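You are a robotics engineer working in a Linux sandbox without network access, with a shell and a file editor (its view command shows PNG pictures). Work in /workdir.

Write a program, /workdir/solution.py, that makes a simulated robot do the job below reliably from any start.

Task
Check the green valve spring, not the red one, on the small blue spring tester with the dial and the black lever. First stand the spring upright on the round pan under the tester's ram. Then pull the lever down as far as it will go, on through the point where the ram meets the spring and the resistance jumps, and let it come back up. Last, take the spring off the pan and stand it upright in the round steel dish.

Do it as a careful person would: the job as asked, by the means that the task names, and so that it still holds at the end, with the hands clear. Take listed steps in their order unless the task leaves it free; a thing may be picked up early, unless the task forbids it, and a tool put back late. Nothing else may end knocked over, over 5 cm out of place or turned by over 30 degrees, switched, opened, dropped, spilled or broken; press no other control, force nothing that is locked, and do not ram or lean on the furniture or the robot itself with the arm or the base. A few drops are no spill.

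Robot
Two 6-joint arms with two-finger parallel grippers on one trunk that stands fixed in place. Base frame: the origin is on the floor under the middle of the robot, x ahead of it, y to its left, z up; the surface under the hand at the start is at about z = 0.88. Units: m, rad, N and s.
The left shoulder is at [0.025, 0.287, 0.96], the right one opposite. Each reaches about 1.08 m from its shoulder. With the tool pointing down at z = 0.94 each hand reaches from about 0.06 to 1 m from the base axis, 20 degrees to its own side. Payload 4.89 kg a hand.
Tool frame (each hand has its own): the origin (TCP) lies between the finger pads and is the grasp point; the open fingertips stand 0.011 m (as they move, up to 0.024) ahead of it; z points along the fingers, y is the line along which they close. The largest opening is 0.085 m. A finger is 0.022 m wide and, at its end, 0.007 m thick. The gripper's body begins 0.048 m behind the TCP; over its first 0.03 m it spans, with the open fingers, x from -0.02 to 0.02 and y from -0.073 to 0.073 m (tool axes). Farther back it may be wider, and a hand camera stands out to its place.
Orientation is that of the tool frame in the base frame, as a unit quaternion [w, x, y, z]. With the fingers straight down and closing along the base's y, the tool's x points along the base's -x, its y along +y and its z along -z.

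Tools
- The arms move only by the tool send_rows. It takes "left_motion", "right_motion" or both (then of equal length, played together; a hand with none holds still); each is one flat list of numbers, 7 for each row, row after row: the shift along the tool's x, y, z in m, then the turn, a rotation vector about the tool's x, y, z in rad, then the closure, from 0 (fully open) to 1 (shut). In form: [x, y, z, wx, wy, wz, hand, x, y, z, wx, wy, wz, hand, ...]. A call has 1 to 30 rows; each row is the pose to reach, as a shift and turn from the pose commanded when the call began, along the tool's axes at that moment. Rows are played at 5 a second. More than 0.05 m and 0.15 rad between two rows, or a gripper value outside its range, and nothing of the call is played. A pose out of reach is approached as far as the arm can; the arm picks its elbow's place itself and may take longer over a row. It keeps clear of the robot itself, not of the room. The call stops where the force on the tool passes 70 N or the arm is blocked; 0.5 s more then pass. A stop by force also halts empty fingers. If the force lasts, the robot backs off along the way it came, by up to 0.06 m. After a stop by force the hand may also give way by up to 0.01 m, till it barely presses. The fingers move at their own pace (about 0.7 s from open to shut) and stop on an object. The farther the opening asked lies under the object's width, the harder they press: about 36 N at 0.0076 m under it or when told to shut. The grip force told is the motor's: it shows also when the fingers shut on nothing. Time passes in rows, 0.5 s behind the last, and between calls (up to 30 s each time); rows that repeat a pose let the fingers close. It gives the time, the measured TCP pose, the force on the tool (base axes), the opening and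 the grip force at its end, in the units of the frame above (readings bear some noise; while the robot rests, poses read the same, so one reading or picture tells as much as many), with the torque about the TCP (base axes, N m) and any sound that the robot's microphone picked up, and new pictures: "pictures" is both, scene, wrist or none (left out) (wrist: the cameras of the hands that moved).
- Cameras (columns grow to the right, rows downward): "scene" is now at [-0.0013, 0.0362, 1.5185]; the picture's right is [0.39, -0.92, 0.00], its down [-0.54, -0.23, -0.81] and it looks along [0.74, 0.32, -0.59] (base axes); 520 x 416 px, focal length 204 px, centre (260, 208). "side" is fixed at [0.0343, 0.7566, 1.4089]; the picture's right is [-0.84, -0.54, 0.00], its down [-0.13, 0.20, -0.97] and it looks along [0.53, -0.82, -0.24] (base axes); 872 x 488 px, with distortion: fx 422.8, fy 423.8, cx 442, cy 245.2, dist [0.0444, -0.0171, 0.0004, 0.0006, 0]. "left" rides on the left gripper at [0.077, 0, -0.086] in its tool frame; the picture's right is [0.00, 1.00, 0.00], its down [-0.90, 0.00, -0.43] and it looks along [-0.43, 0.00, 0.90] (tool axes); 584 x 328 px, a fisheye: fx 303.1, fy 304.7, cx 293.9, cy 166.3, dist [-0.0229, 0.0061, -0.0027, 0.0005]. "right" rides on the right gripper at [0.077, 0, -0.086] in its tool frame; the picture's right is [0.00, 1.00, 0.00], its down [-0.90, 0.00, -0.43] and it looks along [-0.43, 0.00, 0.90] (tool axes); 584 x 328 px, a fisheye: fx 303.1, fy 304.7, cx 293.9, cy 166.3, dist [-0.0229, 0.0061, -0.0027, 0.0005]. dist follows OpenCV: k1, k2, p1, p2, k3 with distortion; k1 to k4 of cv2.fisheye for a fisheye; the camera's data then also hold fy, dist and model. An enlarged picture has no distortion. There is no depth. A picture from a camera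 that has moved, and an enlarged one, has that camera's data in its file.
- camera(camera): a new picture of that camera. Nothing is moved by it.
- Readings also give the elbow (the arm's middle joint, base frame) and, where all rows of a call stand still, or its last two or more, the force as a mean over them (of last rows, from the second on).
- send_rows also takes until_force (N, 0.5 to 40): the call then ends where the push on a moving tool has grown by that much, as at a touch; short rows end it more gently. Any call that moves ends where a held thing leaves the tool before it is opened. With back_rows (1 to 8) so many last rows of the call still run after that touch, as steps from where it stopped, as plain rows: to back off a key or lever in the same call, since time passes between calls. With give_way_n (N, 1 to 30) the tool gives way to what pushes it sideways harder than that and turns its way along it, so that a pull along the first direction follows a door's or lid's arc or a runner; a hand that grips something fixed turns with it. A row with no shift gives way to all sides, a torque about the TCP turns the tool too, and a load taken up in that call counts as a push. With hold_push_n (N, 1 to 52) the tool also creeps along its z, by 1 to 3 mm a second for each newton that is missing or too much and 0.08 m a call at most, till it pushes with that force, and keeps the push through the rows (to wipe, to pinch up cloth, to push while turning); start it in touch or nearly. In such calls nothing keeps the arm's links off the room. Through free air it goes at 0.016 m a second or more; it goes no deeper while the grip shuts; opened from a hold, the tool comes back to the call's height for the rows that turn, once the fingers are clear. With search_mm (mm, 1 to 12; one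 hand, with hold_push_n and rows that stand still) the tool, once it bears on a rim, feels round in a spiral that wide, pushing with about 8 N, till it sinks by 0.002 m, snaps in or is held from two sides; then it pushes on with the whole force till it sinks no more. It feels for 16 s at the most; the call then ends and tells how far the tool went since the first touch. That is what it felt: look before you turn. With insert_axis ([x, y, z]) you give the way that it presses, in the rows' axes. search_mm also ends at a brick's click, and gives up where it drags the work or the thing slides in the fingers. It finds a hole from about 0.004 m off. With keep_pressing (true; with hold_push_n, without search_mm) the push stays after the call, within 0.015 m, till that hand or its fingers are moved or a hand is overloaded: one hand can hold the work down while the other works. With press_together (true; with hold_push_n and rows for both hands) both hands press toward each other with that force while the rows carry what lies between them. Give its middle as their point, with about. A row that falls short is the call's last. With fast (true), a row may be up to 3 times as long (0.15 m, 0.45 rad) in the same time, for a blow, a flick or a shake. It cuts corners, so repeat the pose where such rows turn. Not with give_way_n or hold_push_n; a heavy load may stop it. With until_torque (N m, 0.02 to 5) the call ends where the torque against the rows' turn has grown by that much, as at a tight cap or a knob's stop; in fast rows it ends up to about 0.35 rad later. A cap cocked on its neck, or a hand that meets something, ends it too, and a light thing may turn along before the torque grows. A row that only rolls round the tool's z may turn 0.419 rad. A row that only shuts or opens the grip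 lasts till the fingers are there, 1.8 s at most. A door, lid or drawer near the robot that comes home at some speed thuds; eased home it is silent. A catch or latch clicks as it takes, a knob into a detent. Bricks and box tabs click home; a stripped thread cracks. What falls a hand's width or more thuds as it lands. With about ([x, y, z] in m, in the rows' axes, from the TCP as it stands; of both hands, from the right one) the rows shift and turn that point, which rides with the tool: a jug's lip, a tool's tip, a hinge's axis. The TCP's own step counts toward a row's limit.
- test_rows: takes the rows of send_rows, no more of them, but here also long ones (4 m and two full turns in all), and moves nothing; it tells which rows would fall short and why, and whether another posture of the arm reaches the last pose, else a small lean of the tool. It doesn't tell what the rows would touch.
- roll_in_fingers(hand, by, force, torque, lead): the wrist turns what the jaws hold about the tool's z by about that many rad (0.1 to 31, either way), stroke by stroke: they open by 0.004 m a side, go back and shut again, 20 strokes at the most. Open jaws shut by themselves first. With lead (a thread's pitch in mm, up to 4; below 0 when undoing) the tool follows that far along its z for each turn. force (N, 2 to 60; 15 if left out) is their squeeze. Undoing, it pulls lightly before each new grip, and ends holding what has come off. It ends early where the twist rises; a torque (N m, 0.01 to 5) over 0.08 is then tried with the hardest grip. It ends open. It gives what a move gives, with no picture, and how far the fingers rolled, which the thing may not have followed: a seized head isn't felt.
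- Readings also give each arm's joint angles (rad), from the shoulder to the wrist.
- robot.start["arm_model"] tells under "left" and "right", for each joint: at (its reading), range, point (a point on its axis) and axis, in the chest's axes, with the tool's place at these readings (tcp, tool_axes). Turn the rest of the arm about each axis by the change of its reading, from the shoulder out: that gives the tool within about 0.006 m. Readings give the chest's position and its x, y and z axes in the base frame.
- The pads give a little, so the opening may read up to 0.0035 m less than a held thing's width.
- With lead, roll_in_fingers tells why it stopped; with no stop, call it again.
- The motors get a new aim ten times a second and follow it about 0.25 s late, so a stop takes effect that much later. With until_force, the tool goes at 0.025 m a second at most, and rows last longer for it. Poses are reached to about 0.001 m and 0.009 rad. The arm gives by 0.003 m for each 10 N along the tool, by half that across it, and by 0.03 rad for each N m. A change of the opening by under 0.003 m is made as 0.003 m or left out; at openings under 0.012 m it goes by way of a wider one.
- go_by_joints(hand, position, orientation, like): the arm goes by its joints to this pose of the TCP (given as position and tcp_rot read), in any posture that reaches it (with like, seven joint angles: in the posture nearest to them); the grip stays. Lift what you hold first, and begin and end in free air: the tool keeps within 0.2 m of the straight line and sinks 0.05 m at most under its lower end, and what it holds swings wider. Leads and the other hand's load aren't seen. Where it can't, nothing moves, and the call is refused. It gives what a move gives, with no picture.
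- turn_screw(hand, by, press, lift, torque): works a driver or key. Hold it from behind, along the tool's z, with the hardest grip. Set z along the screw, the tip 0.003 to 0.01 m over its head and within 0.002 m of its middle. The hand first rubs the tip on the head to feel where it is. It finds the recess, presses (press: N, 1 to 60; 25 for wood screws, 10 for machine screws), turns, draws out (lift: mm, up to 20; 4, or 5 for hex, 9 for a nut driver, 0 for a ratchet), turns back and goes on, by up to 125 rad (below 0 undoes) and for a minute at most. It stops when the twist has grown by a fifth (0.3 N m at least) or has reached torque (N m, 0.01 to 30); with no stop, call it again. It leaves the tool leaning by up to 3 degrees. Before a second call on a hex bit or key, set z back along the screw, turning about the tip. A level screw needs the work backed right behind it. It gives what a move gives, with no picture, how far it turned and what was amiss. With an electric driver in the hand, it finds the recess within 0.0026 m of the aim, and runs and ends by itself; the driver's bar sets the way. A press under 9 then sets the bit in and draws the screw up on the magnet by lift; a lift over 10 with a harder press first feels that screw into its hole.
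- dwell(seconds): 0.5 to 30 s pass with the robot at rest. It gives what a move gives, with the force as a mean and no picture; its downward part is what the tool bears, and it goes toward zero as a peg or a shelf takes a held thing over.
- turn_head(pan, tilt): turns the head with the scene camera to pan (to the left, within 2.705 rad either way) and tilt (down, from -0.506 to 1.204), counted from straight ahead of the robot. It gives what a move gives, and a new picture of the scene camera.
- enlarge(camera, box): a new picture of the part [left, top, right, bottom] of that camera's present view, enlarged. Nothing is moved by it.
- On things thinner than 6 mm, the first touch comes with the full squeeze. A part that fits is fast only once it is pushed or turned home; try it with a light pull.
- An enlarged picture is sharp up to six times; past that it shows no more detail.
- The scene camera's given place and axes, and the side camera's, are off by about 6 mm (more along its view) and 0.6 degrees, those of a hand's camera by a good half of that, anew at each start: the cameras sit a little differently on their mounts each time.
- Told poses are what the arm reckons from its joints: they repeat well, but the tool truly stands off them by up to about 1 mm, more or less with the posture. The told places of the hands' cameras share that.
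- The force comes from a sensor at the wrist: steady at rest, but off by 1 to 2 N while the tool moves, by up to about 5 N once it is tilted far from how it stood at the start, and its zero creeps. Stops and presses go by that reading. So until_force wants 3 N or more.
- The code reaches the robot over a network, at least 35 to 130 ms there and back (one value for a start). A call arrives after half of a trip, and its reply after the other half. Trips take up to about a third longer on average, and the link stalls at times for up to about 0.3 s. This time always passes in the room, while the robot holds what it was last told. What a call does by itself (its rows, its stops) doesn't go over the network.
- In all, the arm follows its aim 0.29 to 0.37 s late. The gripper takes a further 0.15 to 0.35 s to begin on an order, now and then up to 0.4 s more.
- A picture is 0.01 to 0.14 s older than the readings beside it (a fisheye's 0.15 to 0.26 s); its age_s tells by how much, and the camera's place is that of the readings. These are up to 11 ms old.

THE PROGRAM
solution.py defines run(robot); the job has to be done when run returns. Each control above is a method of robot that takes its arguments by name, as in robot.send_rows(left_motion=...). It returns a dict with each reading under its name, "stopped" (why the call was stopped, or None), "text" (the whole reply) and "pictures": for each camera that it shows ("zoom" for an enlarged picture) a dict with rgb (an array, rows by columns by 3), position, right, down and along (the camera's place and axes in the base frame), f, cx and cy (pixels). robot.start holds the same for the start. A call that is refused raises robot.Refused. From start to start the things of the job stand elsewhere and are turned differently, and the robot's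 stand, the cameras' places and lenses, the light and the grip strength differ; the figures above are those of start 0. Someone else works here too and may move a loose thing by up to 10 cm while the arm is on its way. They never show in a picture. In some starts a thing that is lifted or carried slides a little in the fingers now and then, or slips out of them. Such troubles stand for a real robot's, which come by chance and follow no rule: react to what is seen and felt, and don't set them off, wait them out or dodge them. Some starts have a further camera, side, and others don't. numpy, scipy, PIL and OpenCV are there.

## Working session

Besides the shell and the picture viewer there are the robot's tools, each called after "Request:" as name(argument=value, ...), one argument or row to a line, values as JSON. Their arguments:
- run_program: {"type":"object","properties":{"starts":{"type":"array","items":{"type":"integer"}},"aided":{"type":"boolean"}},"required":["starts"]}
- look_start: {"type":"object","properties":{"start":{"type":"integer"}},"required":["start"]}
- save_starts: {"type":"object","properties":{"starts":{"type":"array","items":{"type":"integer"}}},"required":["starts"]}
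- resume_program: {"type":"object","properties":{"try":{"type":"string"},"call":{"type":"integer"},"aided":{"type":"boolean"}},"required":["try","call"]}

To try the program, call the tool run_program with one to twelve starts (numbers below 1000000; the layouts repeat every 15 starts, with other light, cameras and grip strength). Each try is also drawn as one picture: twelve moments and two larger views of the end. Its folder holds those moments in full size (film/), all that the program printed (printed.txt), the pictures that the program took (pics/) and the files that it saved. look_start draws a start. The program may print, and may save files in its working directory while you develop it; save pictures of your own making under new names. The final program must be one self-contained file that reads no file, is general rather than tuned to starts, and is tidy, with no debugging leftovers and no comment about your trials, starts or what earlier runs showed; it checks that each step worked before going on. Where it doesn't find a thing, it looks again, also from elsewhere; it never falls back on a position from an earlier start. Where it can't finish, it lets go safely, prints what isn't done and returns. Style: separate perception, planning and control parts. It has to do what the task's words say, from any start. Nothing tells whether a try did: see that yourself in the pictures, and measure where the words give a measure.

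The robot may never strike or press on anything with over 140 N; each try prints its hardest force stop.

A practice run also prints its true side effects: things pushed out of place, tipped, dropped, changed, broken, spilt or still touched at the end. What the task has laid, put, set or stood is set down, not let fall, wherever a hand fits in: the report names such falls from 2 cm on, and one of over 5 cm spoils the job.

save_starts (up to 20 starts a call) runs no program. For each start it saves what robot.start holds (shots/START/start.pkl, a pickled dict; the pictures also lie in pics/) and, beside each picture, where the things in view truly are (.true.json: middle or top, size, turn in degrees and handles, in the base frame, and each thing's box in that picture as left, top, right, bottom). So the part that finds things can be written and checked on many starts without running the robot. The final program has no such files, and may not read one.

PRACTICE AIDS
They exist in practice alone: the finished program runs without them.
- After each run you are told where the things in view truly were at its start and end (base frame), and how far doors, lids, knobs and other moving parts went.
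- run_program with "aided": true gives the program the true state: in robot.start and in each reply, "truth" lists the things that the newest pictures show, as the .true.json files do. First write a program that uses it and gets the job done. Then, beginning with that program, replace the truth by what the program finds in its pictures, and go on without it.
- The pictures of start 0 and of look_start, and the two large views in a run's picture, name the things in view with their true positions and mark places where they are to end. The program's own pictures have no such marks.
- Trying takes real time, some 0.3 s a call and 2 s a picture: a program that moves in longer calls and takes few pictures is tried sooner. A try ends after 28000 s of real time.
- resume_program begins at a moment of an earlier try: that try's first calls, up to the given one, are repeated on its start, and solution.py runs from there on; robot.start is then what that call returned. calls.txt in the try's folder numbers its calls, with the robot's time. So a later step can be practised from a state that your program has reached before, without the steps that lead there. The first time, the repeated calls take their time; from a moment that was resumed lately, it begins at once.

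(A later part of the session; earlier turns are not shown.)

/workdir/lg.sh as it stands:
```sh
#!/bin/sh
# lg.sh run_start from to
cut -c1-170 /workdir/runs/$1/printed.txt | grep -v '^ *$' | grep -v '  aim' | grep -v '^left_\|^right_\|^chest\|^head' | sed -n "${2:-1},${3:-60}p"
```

Request:
run_program(
  starts=[3,5,6,7,13],
  aided=true,
)

```text
start 3: the program ran to its end; ended at 250 s after 138 calls; force stops 0; side effects: none; picture: runs/014_start3/film.png
truly, at the start (base frame, m): valve spring middle [0.739, -0.222, 0.897], turned -130.0 degrees; spring tester pan top [0.755, -0.1, 0.965], turned -90.0 degrees; spring tester lever middle [0.696, -0.146, 1.235], turned to -0.0 degrees (shut 0.0, open 75.0); parts dish top [0.545, 0.029, 0.894], turned 18.0 degrees
truly, at the end (base frame, m): valve spring middle [0.754, -0.1, 0.982], turned -116.0 degrees; spring tester pan top [0.755, -0.1, 0.965], turned -90.0 degrees; spring tester lever middle [0.696, -0.146, 1.235], turned to -0.0 degrees (shut 0.0, open 75.0); parts dish top [0.545, 0.029, 0.894], turned 18.0 degrees
truly, parts that move: spring tester lever turns from 0 (shut) to 75 (open) degrees: -0 at the start, -0 to 75 on the way, -0 at the end; spring tester ram slides from 0 (shut) to 40 (open) mm: 0 at the start, 0 to 40 on the way, 0 at the end; first spring retainer slides from 0 (shut) to 16 (open) mm: -0 at the start, -0 to 16 on the way, -0 at the end; second spring retainer slides from 0 (shut) to 16 (open) mm: -0 at the start, -0 to -0 on the way, -0 at the end; spark test button slides from 0 (shut) to 4 (open) mm: -0 at the start, -0 to -0 on the way, -0 at the end; bearing heater lid turns from 0 (shut) to 100 (open) degrees: -0 at the start, -0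 to -0 on the way, -0 at the end; bearing heater switch turns from 0 (shut) to 90 (open) degrees: 0 at the start, 0 to 0 on the way, 0 at the end; spark plug tester switch turns from 0 (shut) to 90 (open) degrees: 0 at the start, 0 to 0 on the way, 0 at the end
[129 228.9] transfer 0.6s ('at [ 0.738 -0.108  0.992] z [ 0.82  0.29 -0.5 ] y [ 0.34 -0.94  0.  ] open 56 worth 7.7 q5 -1.4', True)
[129 228.9] travel 0.1s [ 0.18  0.26  1.75 -0.09 -1.43 -0.08] (22, 0.042)
[131 230.9]  see#131 right G (array([ 0.7, -0.3,  1.5]), 1) R - D -
[131 230.9] transfer 1.6s ('at [ 0.748 -0.103  0.997] z [ 0.88  0.32 -0.34] y [ 0.34 -0.94  0.  ] open 56 worth 8.7 q5 -1.4', True)
[131 230.9] travel 0.1s [ 0.19  0.25  1.68  0.   -1.42 -0.06] (6, 0.038)
[133 235.4]  see#133 right G (array([-7.2, -0.7,  2.5]), 0) R - D -
[133 235.4] transfer 1.0s ('at [ 0.726 -0.103  0.992] z [ 0.86  0.1  -0.5 ] y [ 0.11 -0.99  0.  ] open 56 worth 7.7 q5 -1.8', True)
[133 235.4] travel 0.1s [ 0.37  0.3   1.69 -0.11 -1.79  0.13] (23, 0.038)
[135 238.7]  see#135 right G (array([-0.7, -0.4,  1.5]), 1) R - D -
[135 238.7] travel 0.1s [-0.15 -0.15  0.85  0.7   1.57 -0.15] (160, 0.037)
Stopped: too many setbacks. Not done: stand the spring in the dish; take the hand away
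[138 250.4] END

start 5: the program ran to its end; ended at 373 s after 171 calls; force stops 0; side effects: valve spring tipped; valve spring was dropped, not set down; valve spring was let fall 9 cm into its place; picture: runs/014_start5/film.png
truly, at the start (base frame, m): valve spring middle [0.502, -0.095, 0.897], turned -30.0 degrees; spring tester pan top [0.705, 0.1, 0.965], turned -90.0 degrees; spring tester lever middle [0.646, 0.054, 1.235], turned to -0.0 degrees (shut 0.0, open 75.0); parts dish top [0.606, 0.281, 0.894], turned -89.0 degrees
truly, at the end (base frame, m): valve spring middle [0.695, 0.211, 0.897], turned -88.0 degrees; spring tester pan top [0.705, 0.1, 0.965], turned -90.0 degrees; spring tester lever middle [0.646, 0.054, 1.235], turned to -0.0 degrees (shut 0.0, open 75.0); parts dish top [0.606, 0.281, 0.894], turned -89.0 degrees
truly, parts that move: spring tester lever turns from 0 (shut) to 75 (open) degrees: -0 at the start, -0 to 74.9 on the way, -0 at the end; spring tester ram slides from 0 (shut) to 40 (open) mm: 0 at the start, 0 to 39.9 on the way, 0 at the end; first spring retainer slides from 0 (shut) to 16 (open) mm: -0 at the start, -0 to 16 on the way, -0 at the end; spark test button slides from 0 (shut) to 4 (open) mm: -0 at the start, -0 to -0 on the way, -0 at the end; spark plug tester switch turns from 0 (shut) to 90 (open) degrees: 0 at the start, 0 to 0 on the way, 0 at the end; spark plug tester hood turns from 0 (shut) to 100 (open) degrees: -0 at the start, -0 to -0 on the way, -0 at the end; plug cleaning button slides from 0 (shut) to 4 (open) mm: -0 at the start, -0 to -0 on the way, -0 at the end; second spring retainer slides from 0 (shut) to 16 (open) mm: -0 at the start, -0 to -0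 on the way, -0 at the end
[ 0.0119, -0.0063, -0.0317])) [-3.1 -0.5 -1.4] [-0.103  0.482  1.377  1.634  0.874 -1.958] 
Setback: stopped in row 3 (left hand): the arm was blocked (hand on something outside); the commanded pose is now the measured one
[169 365.6] transfer 1.6s ('at [0.71  0.202 0.918] z [-0.12 -0.66 -0.74] y [ 0.98 -0.17  0.  ] open 56 worth 9.9 q5 0.9', False)
[169 365.6] travel 0.0s [-0.14  0.49  1.4   1.63  0.88 -1.98] (4, 0.021)
[170 365.6] STOP stopped in row 3 (left hand): the arm was blocked (hand on something outside); the command
[170 368.4] move miss (array([ 0.0189, -0.005 ,  0.0006]), array([ 0.0091, -0.001 , -0.0202])) [-3.5 -0.9 -0.9] [-0.115  0.487  1.386  1.632  0.874 -1.967] 
Setback: stopped in row 3 (left hand): the arm was blocked (hand on something outside); the commanded pose is now the measured one
[170 368.4] travel 0.1s [-0.15 -0.15  0.85  0.7   1.57 -0.15] (103, 0.036)
Stopped: too many setbacks. Not done: stand the spring in the dish; take the hand away
[171 373.4] END

start 6: the program ran to its end; ended at 227 s after 125 calls; force stops 0; side effects: none; picture: runs/014_start6/film.png
truly, at the start (base frame, m): valve spring middle [0.383, -0.634, 0.897], turned 133.0 degrees; spring tester pan top [0.569, -0.569, 0.965], turned -135.0 degrees; spring tester lever middle [0.495, -0.56, 1.235], turned to -0.0 degrees (shut 0.0, open 75.0); parts dish top [0.511, -0.322, 0.894], turned 3.0 degrees
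truly, at the end (base frame, m): valve spring middle [0.571, -0.573, 0.982], turned 168.0 degrees; spring tester pan top [0.569, -0.569, 0.965], turned -135.0 degrees; spring tester lever middle [0.495, -0.56, 1.235], turned to -0.0 degrees (shut 0.0, open 75.0); parts dish top [0.511, -0.322, 0.894], turned 3.0 degrees
truly, parts that move: spring tester lever turns from 0 (shut) to 75 (open) degrees: -0 at the start, -0 to 74.8 on the way, -0 at the end; spring tester ram slides from 0 (shut) to 40 (open) mm: 0 at the start, 0 to 39.9 on the way, 0 at the end; second spring retainer slides from 0 (shut) to 16 (open) mm: -0 at the start, -0 to -0 on the way, -0 at the end; first spring retainer slides from 0 (shut) to 16 (open) mm: -0 at the start, -0 to 16 on the way, -0 at the end; spark test button slides from 0 (shut) to 4 (open) mm: -0 at the start, -0 to -0 on the way, -0 at the end; bearing heater lid turns from 0 (shut) to 100 (open) degrees: -0 at the start, -0 to -0 on the way, -0 at the end; bearing heater switch turns from 0 (shut) to 90 (open) degrees: 0 at the start, 0 to 0 on the way, 0 at the end; spark plug tester switch turns from 0 (shut) to 90 (open) degrees: 0 at the start, 0 to 0 on the way, 0 at the end
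 - D -
[116 204.2] transfer 0.8s ('at [ 0.549 -0.559  0.993] z [ 0.69 -0.52 -0.5 ] y [-0.6 -0.8  0. ] open 56 worth 8.0 q5 -1.8', True)
[116 204.2] travel 0.1s [-0.38 -0.24  2.25 -0.1  -1.79  0.13] (12, 0.04)
[118 207.4]  see#118 right G (array([-2. ,  0.1,  3. ]), 1) R - D -
[118 207.4] transfer 1.7s ('at [ 0.563 -0.568  0.999] z [ 0.72 -0.6  -0.34] y [-0.64 -0.77  0.  ] open 56 worth 9.1 q5 -1.9', True)
[118 207.4] travel 0.1s [-0.34 -0.21  2.14 -0.01 -1.91  0.13] (12, 0.039)
[120 211.7]  see#120 right G (array([-6.3,  2.7,  4. ]), 0) R - D -
[120 211.7] transfer 1.1s ('at [ 0.548 -0.558  0.993] z [ 0.69 -0.52 -0.5 ] y [-0.6 -0.8  0. ] open 56 worth 8.0 q5 -1.8', True)
[120 211.7] travel 0.1s [-0.37 -0.24  2.25 -0.1  -1.81  0.14] (11, 0.04)
[122 215.2]  see#122 right G (array([-2.4, -0.4,  3. ]), 1) R - D -
[122 215.2] travel 0.1s [-0.15 -0.15  0.85  0.7   1.57 -0.15] (156, 0.048)
Stopped: too many setbacks. Not done: stand the spring in the dish; take the hand away
[125 226.9] END

start 7: the program ran to its end; ended at 352 s after 162 calls; force stops 0; side effects: none; picture: runs/014_start7/film.png
truly, at the start (base frame, m): valve spring middle [0.637, -0.174, 0.897], turned 166.0 degrees; spring tester pan top [0.755, -0.1, 0.965], turned -90.0 degrees; spring tester lever middle [0.696, -0.146, 1.235], turned to -0.0 degrees (shut 0.0, open 75.0); parts dish top [0.564, 0.023, 0.894], turned 31.0 degrees
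truly, at the end (base frame, m): valve spring middle [0.755, -0.1, 0.982], turned 179.0 degrees; spring tester pan top [0.755, -0.1, 0.965], turned -90.0 degrees; spring tester lever middle [0.696, -0.146, 1.235], turned to -0.0 degrees (shut 0.0, open 75.0); parts dish top [0.564, 0.023, 0.894], turned 31.0 degrees
truly, parts that move: spring tester lever turns from 0 (shut) to 75 (open) degrees: -0 at the start, -0 to 75 on the way, -0 at the end; spring tester ram slides from 0 (shut) to 40 (open) mm: 0 at the start, 0 to 40 on the way, 0 at the end; second spring retainer slides from 0 (shut) to 16 (open) mm: -0 at the start, -0 to -0 on the way, -0 at the end; first spring retainer slides from 0 (shut) to 16 (open) mm: -0 at the start, -0 to 16 on the way, -0 at the end; spark test button slides from 0 (shut) to 4 (open) mm: -0 at the start, -0 to -0 on the way, -0 at the end; bearing heater lid turns from 0 (shut) to 100 (open) degrees: -0 at the start, -0 to -0 on the way, -0 at the end; bearing heater switch turns from 0 (shut) to 90 (open) degrees: 0 at the start, 0 to 0 on the way, 0 at the end; spark plug tester switch turns from 0 (shut) to 90 (open) degrees: 0 at the start, 0 to 0 on the way, 0 at the end
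 -0.34] y [-0.17 -0.98  0.  ] open 56 worth 11.3 q5 2.3', True)
[146 301.5] travel 1.2s [ 0.57  0.57  1.97  3.65  2.26 -2.84] (296, 0.022)
[151 319.1]  see#151 right G (array([ 0.3, -0.3,  1.6]), 1) R - D -
[151 319.1] transfer 1.7s ('at [ 0.747 -0.097  0.993] z [ 0.84 -0.3  -0.45] y [-0.34 -0.94  0.  ] open 56 worth 7.6 q5 2.4', True)
[151 319.1] travel 0.1s [ 0.61  0.57  1.82  3.23  2.39 -2.57] (22, 0.019)
[153 323.4]  see#153 right G (array([-0.2,  0.9,  1.6]), 1) R - D -
[155 327.2]  see#155 right G (array([-9.4,  4.5,  2.6]), 0) R - D -
[156 330.8] transfer 1.2s ('at [ 0.727 -0.087  0.992] z [ 0.79 -0.35 -0.5 ] y [-0.4  -0.92  0.  ] open 56 worth 8.0 q5 2.4', True)
[156 330.8] travel 0.0s [ 0.65  0.54  1.79  3.03  2.43 -2.41] (11, 0.017)
[158 333.2]  see#158 right G (array([-2.5,  1.3,  1.6]), 1) R - D -
[158 333.2] travel 1.2s [-0.15 -0.15  0.85  0.7   1.57 -0.15] (205, 0.017)
Stopped: too many setbacks. Not done: stand the spring in the dish; take the hand away
[162 351.9] END

start 13: the program ran to its end; ended at 256 s after 141 calls; force stops 0; side effects: none; picture: runs/014_start13/film.png
truly, at the start (base frame, m): valve spring middle [0.535, -0.256, 0.897], turned -72.0 degrees; spring tester pan top [0.755, -0.05, 0.965], turned -90.0 degrees; spring tester lever middle [0.696, -0.096, 1.235], turned to -0.0 degrees (shut 0.0, open 75.0); parts dish top [0.557, 0.171, 0.894], turned 66.0 degrees
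truly, at the end (base frame, m): valve spring middle [0.756, -0.049, 0.982], turned -52.0 degrees; spring tester pan top [0.755, -0.05, 0.965], turned -90.0 degrees; spring tester lever middle [0.696, -0.096, 1.235], turned to -0.0 degrees (shut 0.0, open 75.0); parts dish top [0.557, 0.171, 0.894], turned 66.0 degrees
truly, parts that move: spring tester lever turns from 0 (shut) to 75 (open) degrees: -0 at the start, -0 to 75 on the way, -0 at the end; spring tester ram slides from 0 (shut) to 40 (open) mm: 0 at the start, 0 to 40 on the way, 0 at the end; first spring retainer slides from 0 (shut) to 16 (open) mm: -0 at the start, -0 to 16 on the way, -0 at the end; second spring retainer slides from 0 (shut) to 16 (open) mm: -0 at the start, -0 to -0 on the way, -0 at the end; bearing heater lid turns from 0 (shut) to 100 (open) degrees: -0 at the start, -0 to -0 on the way, -0 at the end; bearing heater switch turns from 0 (shut) to 90 (open) degrees: 0 at the start, 0 to 0 on the way, 0 at the end; spark test button slides from 0 (shut) to 4 (open) mm: -0 at the start, -0 to -0 on the way, -0 at the end; spark plug tester switch turns from 0 (shut) to 90 (open) degrees: 0 at the start, 0 to 0 on the way, 0 at the end
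 -
[131 233.7] transfer 1.0s ('at [ 0.727 -0.057  0.991] z [ 0.82  0.27 -0.5 ] y [ 0.31 -0.95  0.  ] open 56 worth 7.8 q5 -1.6', True)
[131 233.7] travel 0.0s [ 0.33  0.3   1.69 -0.1  -1.58  0.01] (17, 0.047)
[133 235.9]  see#133 right G (array([-0.1,  0.4,  1.1]), 1) R - D -
[133 235.9] transfer 1.1s ('at [ 0.749 -0.051  0.997] z [ 0.88  0.32 -0.34] y [ 0.34 -0.94  0.  ] open 56 worth 8.3 q5 -1.5', True)
[133 235.9] travel 0.0s [ 0.3   0.31  1.6  -0.01 -1.52 -0.02] (9, 0.039)
[135 239.7]  see#135 right G (array([-6.5, -1. ,  2.1]), 0) R - D -
[135 239.7] transfer 0.8s ('at [ 0.729 -0.052  0.991] z [ 0.86  0.08 -0.5 ] y [ 0.09 -1.    0.  ] open 56 worth 7.6 q5 -1.9', True)
[135 239.7] travel 0.1s [ 0.48  0.4   1.57 -0.17 -1.91  0.2 ] (26, 0.037)
[137 243.1]  see#137 right G (array([0.2, 1.2, 1.1]), 1) R - D -
[137 243.1] travel 0.1s [-0.15 -0.15  0.85  0.7   1.57 -0.15] (168, 0.027)
Stopped: too many setbacks. Not done: stand the spring in the dish; take the hand away
[141 256.3] END
```

```bash
cd /workdir; cat src/c_things.py
```

```text
def find_lever(view, tester):
    """How far down the lever is, or None if its black handle does not show."""
    angles = np.arange(-2, 78) * DEG
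    poses = tester @ lever_swing(angles)
    core = apply(poses, np.linspace(LEVER_HANDLE.start, LEVER_HANDLE.end, 10)[1:-1])
    aside = unit(np.cross(core[:, -1] - core[:, 0], view.eye - core[:, 0]))[:, None]
    dark = view.maps[..., DARK] * view.free
    inner, outer = (sum(view.sample(dark, view.project(core + side * offset * aside)).mean(1)
                        for side in (-1, 1)) / 2 for offset in (0.008, 0.021))
    scores = inner - outer
    if scores.max() < 0.4:
        return None
    guess = angles[scores.argmax()]

    def outline(eye):
        rims = [circle_outline(end, LEVER_REST, LEVER_HANDLE.radius, 16, colour=DARK)
                for end in (LEVER_HANDLE.start, LEVER_HANDLE.end)]
        return np.vstack([rod_outline(LEVER_HANDLE, eye, 8, colour=DARK),
                          end_outline(rims[0], -LEVER_REST, eye), end_outline(rims[1], LEVER_REST, eye)])

    pose, quality = fit_outline([view], outline, lambda values: tester @ lever_swing(guess + values[0]),
                                [0.1], [0.008, 0.004])
    return angle_about(-tester[:3, 1], Z, pose[:3, 2]) if quality > 0.35 else None


# ---- The dish -------------------------------------------------------------------------

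def find_dish(view, tester, known=None):
    """The middle of the dish, a round of steel with wood about it, or None."""
    spots = apply(tester, lattice(*WORK_AREA, [0]))
    spots = spots[Group(tester, [PLATE]).distance(spots) > DISH_FLOOR_RADIUS - 0.02]
    if known is not None:
        spots = spots[np.linalg.norm(spots - known, axis=1) < 0.14]
    ring = turn(Z, np.arange(24) * np.pi / 12)[:, :, 0]
    inner = np.vstack([ring * radius + DISH_HEIGHT * Z for radius in (0.02, 0.045, 0.065)])
    outer = ring * (DISH_RADIUS + 0.014) + DISH_HEIGHT * Z / 2
    seen = view.free * (1 - view.cover([apply(tester, box.skin(0.05)) for box in (PLATE, BASE)]))
    steel = np.maximum(view.maps[..., STEEL], view.maps[..., GREEN])
    scores = np.ones(len(spots))
    for image, mask, points in ((steel, view.free, inner), (view.maps[..., WOOD], seen, outer)):
        pixels = view.project(spots[:, None] + points)
        shown = view.sample(mask, pixels).mean(1)
        scores *= view.sample(image * mask, pixels).mean(1) / np.maximum(shown, 0.5)
    if scores.max() < 0.55:
        return None
    guess = spots[scores.argmax()]
    rim = circle_outline(DISH_HEIGHT * Z, Z, DISH_RADIUS, 72)
    pose, quality = fit_outline([view], lambda eye: rim, lambda values: pose_of(guess + [*values, 0]),
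                                [0.02, 0.02], [0.014, 0.009, 0.005, 0.003])
    shown = view.sample(view.free, view.project(apply(pose, rim[:, :3]))).mean()
    return pose[:3, 3] if scores.max() * quality * shown > (0.45 if known is None else 0.27) else None


# ---- The springs ----------------------------------------------------------------------

class SpringEvidence:
    """Scores poses of a spring by casting the rays of a patch of pixels at them."""

    def __init__(self, view, paint, middle, solids, cap_gain=0.5):
        half = 0.055 * view.pixels_per_metre(middle)
        pixels = view.project(middle) + lattice(*[np.linspace(-half, half, 44)] * 2)
        pixels = pixels[view.sample(view.free, pixels) > 0.5]
        self.view, self.rays = view, view.rays(pixels)
        self.cell = (2 * half / 43 / view.focal[0]) ** 2
        self.depth = trace(solids, view.eye, self.rays) + 0.004
        maps = view.sample(view.maps, pixels)
        self.painted = maps[:, paint]
        black = maps[:, DARK] * (1 - maps[:, WOOD])
        coil = 2 * self.painted - (1 - self.painted) * (1 - black)
        cap = (1 + cap_gain) * maps[:, STEEL] * (1 - self.painted) - 1
        foot = 1.3 * black * (1 - self.painted) - 1
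        hole = 3 * np.maximum(maps[:, DARK], self.painted) - 0.5
        self.gains = np.stack([foot, coil, cap, hole]).astype(np.float32)

    def parts(self, poses):
        """For each pose and ray: 0 foot, 1 coil, 2 cap, 3 its hole, and whether that shows."""
        eye = rotate(np.swapaxes(poses[:, :3, :3], 1, 2), self.view.eye - poses[:, :3, 3])
        ex, ey, ez = eye.T[:, :, None].astype(np.float32)
        dx, dy, dz = np.moveaxis((self.rays @ poses[:, :3, :3]).astype(np.float32), -1, 0)
        flat = dx ** 2 + dy ** 2 + 1e-9
        closest = -(ex * dx + ey * dy) / flat
        inside = SPRING_RADIUS ** 2 - (ex + closest * dx) ** 2 - (ey + closest * dy) ** 2
        half = np.sqrt(np.maximum(inside, 0) / flat)
        ends = -ez / (dz + 1e-9), (SPRING_LENGTH - ez) / (dz + 1e-9)
        entry = np.maximum(closest - half, np.minimum(*ends))
        shown = (entry < np.minimum(closest + half, np.maximum(*ends))) & (entry < self.depth)
        height = ez + entry * dz
        on_cap = height > SPRING_LENGTH - SPRING_DISC
        in_hole = on_cap & (np.hypot(ex + entry * dx, ey + entry * dy) < CAP_HOLE_RADIUS)
        return (height > SPRING_DISC).astype(int) + on_cap + in_hole, shown

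    def score(self, poses):
        parts, shown = self.parts(poses)
        return np.sum(self.gains[parts, np.arange(len(self.rays))] * shown, axis=1)

    def climb(self, place, values, steps):
        """The best pose near the given values, by ever finer grids, with its score."""
        grid = lattice(*[np.arange(-2, 3) * step if step else [0] for step in steps])
        for scale in (1, 0.5, 0.25, 0.1):
            scores = self.score(place(values + scale * grid))
            values = values + scale * grid[scores.argmax()]
        return values, scores.max()

    def convinced(self, pose):
        """Whether enough painted coil shows there, and little paint beside it."""
        parts, shown = self.parts(pose[None])
        coil = (shown & (parts == 1))[0]
        paint = self.painted[coil].sum()
        area = paint * self.cell * np.sum((pose[:3, 3] - self.view.eye) ** 2)
        return (area > 6e-5 and paint > 0.2 * coil.sum() and paint > 0.5 * self.painted.sum()
                and self.score(pose[None])[0] > 0.1 * shown.sum())


def spring_outline(eye):
    cap = circle_outline(SPRING_LENGTH * Z, Z, SPRING_RADIUS, 40)
    foot = circle_outline(0 * Z, Z, SPRING_RADIUS, 32, colour=DARK)
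    coil = Rod(SPRING_DISC * Z, (SPRING_LENGTH - SPRING_DISC) * Z, COIL_RADIUS)
    hole = circle_outline(SPRING_LENGTH * Z, Z, CAP_HOLE_RADIUS, 12)
    pieces = [cap, hole] if eye[2] > SPRING_LENGTH + 0.02 else [end_outline(cap, Z, eye)]
    pieces.append(end_outline(foot, -Z, eye))
    if np.hypot(*eye[:2]) > 2 * SPRING_RADIUS:
        pieces.append(rod_outline(coil, eye, 10))
    return np.vstack(pieces)


def resting_poses(values, tester, solids):
    """Spring poses for rows of x and y of its middle, its heading and its tilt."""
    axes = turn(Z, values[..., 2]) @ turn(Y, values[..., 3])
    middle = values[..., :3] * [1, 1, 0] + (tester[2, 3] + 0.1) * Z
    drop = np.minimum(trace(solids, middle, -Z), 0.1)
    rise = np.where(np.abs(axes[..., 2, 2]) > 0.5, SPRING_LENGTH / 2, SPRING_RADIUS)
    middle = middle + (rise - drop)[..., None] * Z
    return pose_of(middle - axes[..., 2] * SPRING_LENGTH / 2, axes)


def paint_blobs(view, paint):
    """The middle pixels of the larger patches of a paint, largest first."""
    mask = (view.maps[..., paint] * view.free > 0.4).astype(np.uint8)
    count, labels = cv2.connectedComponents(cv2.dilate(mask, np.ones((9, 9))))
    areas = ndimage.sum_labels(mask, labels, np.arange(1, count))
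    return [np.array(ndimage.center_of_mass(mask, labels, index + 1))[::-1]
            for index in np.argsort(-areas)[:5] if areas[index] > 8]


def find_spring(view, paint, tester, solids):
    """The pose of the spring of that paint in any stance, or None, and how well it fits."""
    def place(values):
        return resting_poses(values, tester, solids)

    stances = [[(0, 0)], [(0, np.pi)], [(k * np.pi / 8, np.pi / 2) for k in range(16)]]
    offsets = lattice(*[np.linspace(-0.018, 0.018, 5)] * 2)
    for blob in paint_blobs(view, paint):
        middles = [view.at_height(blob, tester[2, 3] + lift + 0.022) for lift in (0, PAN_SEAT.end[2])]
        local = apply(inverse(tester), middles)
        if not in_work_area(local[0]) and BASE.distance(local[1]) > 0.06:
            continue
        middles = middles if BASE.distance(local[1]) < 0.06 else middles[:1]
        evidence = SpringEvidence(view, paint, middles[-1], solids)
        fits = []
        for middle, stance in product(middles, stances):
            starts = np.array([(*(middle[:2] + offset), *way) for offset in offsets for way in stance])
            steps = [0.005, 0.005, 0.15 * (len(stance) > 1), 0]
            fits.append(evidence.climb(place, starts[evidence.score(place(starts)).argmax()], steps))
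        values, _ = max(fits, key=lambda fit: fit[1])
        if evidence.convinced(place(values)):
            return fit_outline([view], spring_outline, lambda change: place(values + [*change, 0]),
                               [0.002, 0.002, 0.05], [0.003, 0.002, 0.0012])
    return None, 0.0


def find_spring_by_outline(view, expected):
    """A spring's pose close to the expected one, for views that show no paint, or None."""
    pose, quality = fit_outline([view], spring_outline, lambda change: shifted(expected, [*change, 0]),
                                [0.003, 0.003], [0.005, 0.003, 0.002, 0.0012])
    return pose if quality > 0.7 else None


def is_in_sight(view, spring, solids):
    """Whether most of a spring would show in the view."""
    points = apply(spring, SPRING.skin(0.02))
    sights = points - view.eye
    unscreened = trace(solids, view.eye, unit(sights)) > np.linalg.norm(sights, axis=1) - 0.003
    return np.mean(unscreened * view.sample(view.free, view.project(points))) > 0.55


def between_fingers(held):
    """A spring's pose in the tool frame, squared up as the flat pads make it."""
    axis = unit(held[:3, 2] * (Y if is_held_by_ends(held) else X + Z))
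    side = X if is_held_by_ends(held) else Y
    axes = np.column_stack([np.cross(side, axis), side, axis])
    return pose_of(spring_middle(held) * (X + Z) - axis * SPRING_LENGTH / 2, axes)


def find_held_spring(view, expected):
    """The green spring's pose in the tool frame, near the expected one, or None."""
    tool, centre = view.tool, pose_of(spring_middle(expected))

    def place(values):
        slide = pose_of(values[..., :3], turn(Y, values[..., 3]))
        return tool @ centre @ slide @ inverse(centre) @ expected

    fingers = [Group(tool, finger_boxes(view.opening))]
    evidence = SpringEvidence(view, GREEN, (tool @ centre)[:3, 3], fingers, cap_gain=0.1)
    slides = np.linspace(-0.021, 0.021, 15)
    starts = lattice(slides, [0], slides, [*np.linspace(-0.9, 0.9, 13), np.pi])
    scores = evidence.score(place(starts))
    guesses = [np.zeros(4)]
    for _ in range(3):
        guesses.append(evidence.climb(place, starts[scores.argmax()], [0.002, 0.002, 0.002, 0.06])[0])
        scores[np.abs(starts - starts[scores.argmax()]) @ [1, 0, 1, 0.03] < 0.012] = -np.inf
    fits = [fit_outline([view], spring_outline, lambda change: place(guess + change),
                        [0.003, 0.003, 0.003, 0.08], [0.003, 0.002, 0.001, 0.0007]) for guess in guesses]
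    fits = [(pose, quality) for pose, quality in fits if quality > 0.4 and evidence.convinced(pose)]
    if not fits:
        return None
    pose, _ = max(fits, key=lambda fit: fit[1] * evidence.score(fit[0][None])[0])
    return between_fingers(inverse(tool) @ pose)


# ---- Everything else on the bench -----------------------------------------------------

class Clutter:
    """The room that other things may take up: all that hides the bench top's wood.

    Each sighting is a view with the point clouds of the known things in it, which count
    as see-through. What lies behind the work area is taken to be solid.
    """
    CELL = 0.01

    def __init__(self, tester, sightings):
        self.tester = tester
        ticks = [np.arange(-0.5, 0.16, self.CELL), np.arange(-0.7, 0.7, self.CELL),
                 np.arange(0, 0.36, self.CELL)]
        self.corner = np.array([tick[0] for tick in ticks])
        cells = apply(tester, lattice(*ticks)).reshape(*map(len, ticks), 3)
        clear = np.zeros(cells.shape[:3], bool)
        for view, known in sightings:
            bare = (view.maps[..., WOOD] > 0.5) | (cv2.dilate(view.cover(known), np.ones((7, 7))) > 0)
            bare = cv2.morphologyEx(bare.astype(np.float32), cv2.MORPH_OPEN, np.ones((5, 5)))
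            clear |= view.sample(bare * view.free, view.project(cells)) > 0.5
        self.wood = ndimage.binary_opening(clear[..., 0], np.ones((3, 3)), border_value=1)
        clear[..., 0] = self.wood
        on_bench = np.cumsum(self.wood[:, np.abs(ticks[1]) < 0.3].mean(1) > 0.5) > 2
        taken = (np.cumsum(clear, axis=2) == 0) & on_bench[:, None, None]
        taken[..., 1:] |= taken[..., :-1].copy()
        machines = ndimage.binary_opening(ndimage.binary_closing(taken[..., 3], np.ones((3, 3))),
                                          np.ones((10, 10)))
        taken[ndimage.binary_erosion(machines, np.ones((3, 3)))] = True
        self.gaps = (ndimage.distance_transform_edt(~taken) - 0.5) * self.CELL

    def _indices(self, points):
        local = (points - self.tester[:3, 3]) @ self.tester[:3, :3]
        return local, np.moveaxis((local - self.corner) / self.CELL, -1, 0)

    def distance(self, points):
        local, indices = self._indices(points)
        inside = np.clip(indices.T, 0, np.array(self.gaps.shape) - 1).T
        gaps = np.hypot(ndimage.map_coordinates(self.gaps, inside, order=1),
                        np.linalg.norm(indices - inside, axis=0) * self.CELL)
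        return np.minimum(gaps, TESTER_BACK - local[..., 0])

    def elbow_room(self, points):
        """How far the bare bench top reaches round each point."""
        room = ndimage.distance_transform_edt(self.wood) * self.CELL
        return ndimage.map_coordinates(room, self._indices(points)[1][:2], order=1)
```

```bash
cd /workdir; ./lg.sh 014_start3 1 200 | grep -v travel | sed -n 25,75p; cat dev/show.py dev/util.py
```

```text
[ 41  60.5] feel True left 12.2 F [ 0.1 -0.1  1.1] T [0.02 0.01 0.03]
[ 45  67.4]  see#45 right G (array([1.1, 0.5, 1.5]), 1) R - D -
[ 45  67.4] lever 0.6s at [ 0.669 -0.148  1.277] z [-0.13  0.78 -0.61] y [0.71 0.5  0.5 ] open 56 worth 33.4 q5 0.7
[ 51  86.3] clasp True 0.0251 29.6 F [-5.4 -2.5 -1.7]
[ 85 150.2] lever at 0.6
[ 86 150.2]  see#86 right G (array([-0.9, -0.1,  1.5]), 1) R - D -
[ 86 150.2] transfer 1.3s ('at [ 0.746 -0.101  0.997] z [ 0.93  0.16 -0.34] y [ 0.17 -0.98  0.  ] open 56 worth 9.1 q5 -1.7', True)
[ 89 156.3]  see#89 right G (array([-0.6, -1.5,  1.5]), 1) R - D -
[ 91 160.3]  see#91 right G (array([ 0.5, -0.1,  1.5]), 1) R - D -
[ 94 165.3]  see#94 right G (array([ 2.6, -4.6,  2.5]), 0) R - D -
[ 97 171.6] transfer 0.5s ('at [ 0.736 -0.106  0.992] z [ 0.86  0.05 -0.5 ] y [ 0.06 -1.    0.  ] open 56 worth 7.7 q5 -1.9', True)
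[ 99 173.3]  see#99 right G (array([ 0.4, -0.4,  1.5]), 1) R - D -
[ 99 173.3] transfer 1.4s ('at [ 0.747 -0.102  0.997] z [ 0.93  0.16 -0.34] y [ 0.17 -0.98  0.  ] open 56 worth 8.6 q5 -1.7', True)
[101 177.3]  see#101 right G (array([-6.9, -2.2,  2.5]), 0) R - D -
[101 177.3] transfer 1.0s ('at [ 0.727 -0.107  0.992] z [ 0.84  0.21 -0.5 ] y [ 0.25 -0.97  0.  ] open 56 worth 7.9 q5 -1.6', True)
[103 180.6]  see#103 right G (array([-1.3, -0.3,  1.5]), 1) R - D -
[103 180.6] transfer 1.2s ('at [ 0.746 -0.103  0.997] z [ 0.88  0.32 -0.34] y [ 0.34 -0.94  0.  ] open 56 worth 10.1 q5 -1.4', True)
[105 184.4]  see#105 right G (array([-7.2, -2.4,  2.5]), 0) R - D -
[105 184.4] transfer 1.0s ('at [ 0.726 -0.104  0.992] z [ 0.86  0.07 -0.5 ] y [ 0.08 -1.    0.  ] open 56 worth 7.6 q5 -1.8', True)
[107 187.7]  see#107 right G (array([ 0.4, -0.3,  1.5]), 1) R - D -
[107 187.7] transfer 1.2s ('at [ 0.747 -0.102  0.997] z [ 0.93  0.16 -0.34] y [ 0.17 -0.98  0.  ] open 56 worth 8.7 q5 -1.7', True)
[109 191.6]  see#109 right G (array([-7. , -1.6,  2.5]), 0) R - D -
[109 191.6] transfer 0.9s ('at [ 0.727 -0.107  0.992] z [ 0.84  0.21 -0.5 ] y [ 0.24 -0.97  0.  ] open 56 worth 8.0 q5 -1.6', True)
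[111 195.1]  see#111 right G (array([-0.4, -0.3,  1.5]), 1) R - D -
[111 195.1] transfer 1.4s ('at [ 0.746 -0.103  0.997] z [ 0.88  0.32 -0.34] y [ 0.34 -0.94  0.  ] open 56 worth 9.4 q5 -1.4', True)
[113 199.2]  see#113 right G (array([-7.1, -2.2,  2.5]), 0) R - D -
[113 199.2] transfer 0.9s ('at [ 0.726 -0.104  0.992] z [ 0.86  0.07 -0.5 ] y [ 0.09 -1.    0.  ] open 56 worth 7.6 q5 -1.8', True)
[115 202.4]  see#115 right G (array([ 0.8, -0.5,  1.5]), 1) R - D -
[115 202.4] transfer 1.3s ('at [ 0.747 -0.102  0.997] z [ 0.93  0.16 -0.34] y [ 0.17 -0.98  0.  ] open 56 worth 8.4 q5 -1.7', True)
[117 206.3]  see#117 right G (array([-6.5, -1.9,  2.5]), 0) R - D -
[117 206.3] transfer 1.1s ('at [ 0.727 -0.107  0.992] z [ 0.84  0.2  -0.5 ] y [ 0.23 -0.97  0.  ] open 56 worth 8.0 q5 -1.6', True)
[119 209.8]  see#119 right G (array([-3.3, -0.5,  1.5]), 1) R - D -
[119 209.8] transfer 1.4s ('at [ 0.743 -0.102  0.997] z [ 0.93  0.16 -0.34] y [ 0.17 -0.98  0.  ] open 56 worth 11.9 q5 -1.7', True)
[121 213.5]  see#121 right G (array([ 1.4, -0.1,  1.5]), 1) R - D -
[123 217.8]  see#123 right G (array([ 0.7, -0.4,  1.5]), 1) R - D -
[126 222.8]  see#126 right G (array([ 3.8, -0.7,  2.5]), 0) R - D -
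[129 228.9] transfer 0.6s ('at [ 0.738 -0.108  0.992] z [ 0.82  0.29 -0.5 ] y [ 0.34 -0.94  0.  ] open 56 worth 7.7 q5 -1.4', True)
[131 230.9]  see#131 right G (array([ 0.7, -0.3,  1.5]), 1) R - D -
[131 230.9] transfer 1.6s ('at [ 0.748 -0.103  0.997] z [ 0.88  0.32 -0.34] y [ 0.34 -0.94  0.  ] open 56 worth 8.7 q5 -1.4', True)
[133 235.4]  see#133 right G (array([-7.2, -0.7,  2.5]), 0) R - D -
[133 235.4] transfer 1.0s ('at [ 0.726 -0.103  0.992] z [ 0.86  0.1  -0.5 ] y [ 0.11 -0.99  0.  ] open 56 worth 7.7 q5 -1.8', True)
[135 238.7]  see#135 right G (array([-0.7, -0.4,  1.5]), 1) R - D -
Stopped: too many setbacks. Not done: stand the spring in the dish; take the hand away
[138 250.4] END
from util import *
ims=[]
for a in sys.argv[2:]:
    r,ns=a.split(':'); V=views(r)
    for n in ns.split(','):
        ims.append(label(V[int(n)].rgb[...,::-1],r[-2:]+':'+n))
c=int(sys.argv[1]); sheet(ims,c,size=min(584,1500//c))
import json,pickle,glob,time,sys,os
import sol
from sol import *
np.set_printoptions(precision=4,suppress=True,linewidth=170)
def pic(path):
    d=json.load(open(path[:-4]+'.json')); d['rgb']=cv2.imread(path)[...,::-1].copy(); return d
def hand_parts(p,opening=0.085):
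    v=View(p,'x'); tool=v.told@inverse(HAND_CAMERA)
    return [apply(tool,b.skin(0.02)) for b in finger_boxes(opening)]
def truth(s):
    th={}
    for f in glob.glob(f'/workdir/shots/{s%15}/pics/*.true.json'):
        for t in json.load(open(f))['things']: th[t['name']]=t
    t=th['spring tester pan']; T=pose_of([*t['top'][:2],.88],turn(Z,(t['yaw']+90)*DEG))
    return T,np.array([*th['valve spring']['centre'][:2],.88]),np.array([*th['parts dish']['top'][:2],.88])
def draw(view,pose,outline,im=None,col=(0,255,0)):
    im=view.rgb[...,::-1].copy() if im is None else im
    o=outline(apply(inverse(pose),[view.eye])[0])
    for u in view.project(apply(pose,o[:,:3])):
        if np.all(np.abs(u)<5000): cv2.circle(im,tuple((u*16).astype(int)),20,col,-1,cv2.LINE_AA,4)
    return im
def sheet(ims,cols,out='/workdir/v/a.png',size=None):
    if size: ims=[cv2.resize(i,None,fx=size/max(i.shape[:2]),fy=size/max(i.shape[:2]),interpolation=cv2.INTER_AREA) for i in ims]
    h=max(i.shape[0] for i in ims); w=max(i.shape[1] for i in ims); M=np.zeros((-(-len(ims)//cols)*h,cols*w,3),np.uint8)
    for k,i in enumerate(ims): M[k//cols*h:k//cols*h+i.shape[0],k%cols*w:k%cols*w+i.shape[1]]=i
    cv2.imwrite(out,M)
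def mapsim(v):
    m=v.maps; cols=np.array([[255,80,0],[0,255,0],[0,0,255],[0,130,160],[255,255,255],[110,0,110],[0,0,0]],float)
    return np.clip(m@cols,0,255).astype(np.uint8)
def start(s): return pickle.load(open(f'/workdir/shots/{s}/start.pkl','rb'))
def arms(d):
    chest=pose_of(d['chest position'],np.array(d['chest axes']).T); return {n:Arm(d['arm_model'][n],chest) for n in('left','right')}
def scene_world(s):
    d=start(s); T,g,di=truth(s); v=View(d['pictures']['scene'],'scene'); mounts={'scene':np.zeros(6)}
    fit_outline([v],tester_outline,lambda x:T,[1.],[.025,.015,.008,.005],mounts)
    w=World(T); w.update(v); w.dish=di; w.green=pose_of(g); w.clutter=Clutter(T,[(v,w.clouds())]); return d,w,v
def views(run):
    out={}
    for d in pickle.load(open(glob.glob(f'/workdir/runs/{run}*/views.pkl')[0],'rb')):
        R=d['told'][:3,:3]; p=dict(rgb=cv2.imdecode(d['rgb'],1),right=R[:,0],down=R[:,1],along=R[:,2],position=d['told'][:3,3],f=d['focal'][0],fy=d['focal'][1],cx=d['centre'][0]+.5,cy=d['centre'][1]+.5)
        if d['fisheye'] is not None: p.update(dist=d['fisheye'],model='fisheye')
        v=View(p,d['camera'],d['mount'],*(() if d['camera']=='scene' else (d['tool'],d['opening']))); v.d=d; out[d['n']]=v
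    return out
def label(im,t): im=np.ascontiguousarray(im); cv2.putText(im,str(t),(5,30),0,1,(0,255,255),2); return im
def greens(v): return [np.array(t['centre']) for t in v.d['truth'] if t['name']=='valve spring']
def run_world(run,upto=None):
    V=views(run); ns=sorted(V); k=next(i for i in range(3,len(ns)) if V[ns[i]].camera!='scene' and np.any(V[ns[i]].d['mount'])); v1=V[ns[k]]
    T=v1.d['tester']; mounts={v1.camera:v1.d['mount'],'scene':np.zeros(6)}
    S=[V[ns[1]]]+[V[n] for n in ns[2:k] if V[n].d['wide']]
    fit_outline([V[ns[0]]],tester_outline,lambda x:T,[1.],[.015,.008,.005,.003],ms:={'scene':np.zeros(6)}); mounts.update(ms); w=World(T)
    for v in sorted(S,key=lambda v:v.camera!='scene'): v.remount(mounts[v.camera]); w.update(v)
    w.clutter=Clutter(T,[(v,w.clouds()) for v in S]); return w,V
```

```bash
cd /workdir/dev; python3 show.py 3 014_start3:91,94,99,101,105,126
```

```text
(no output)
```

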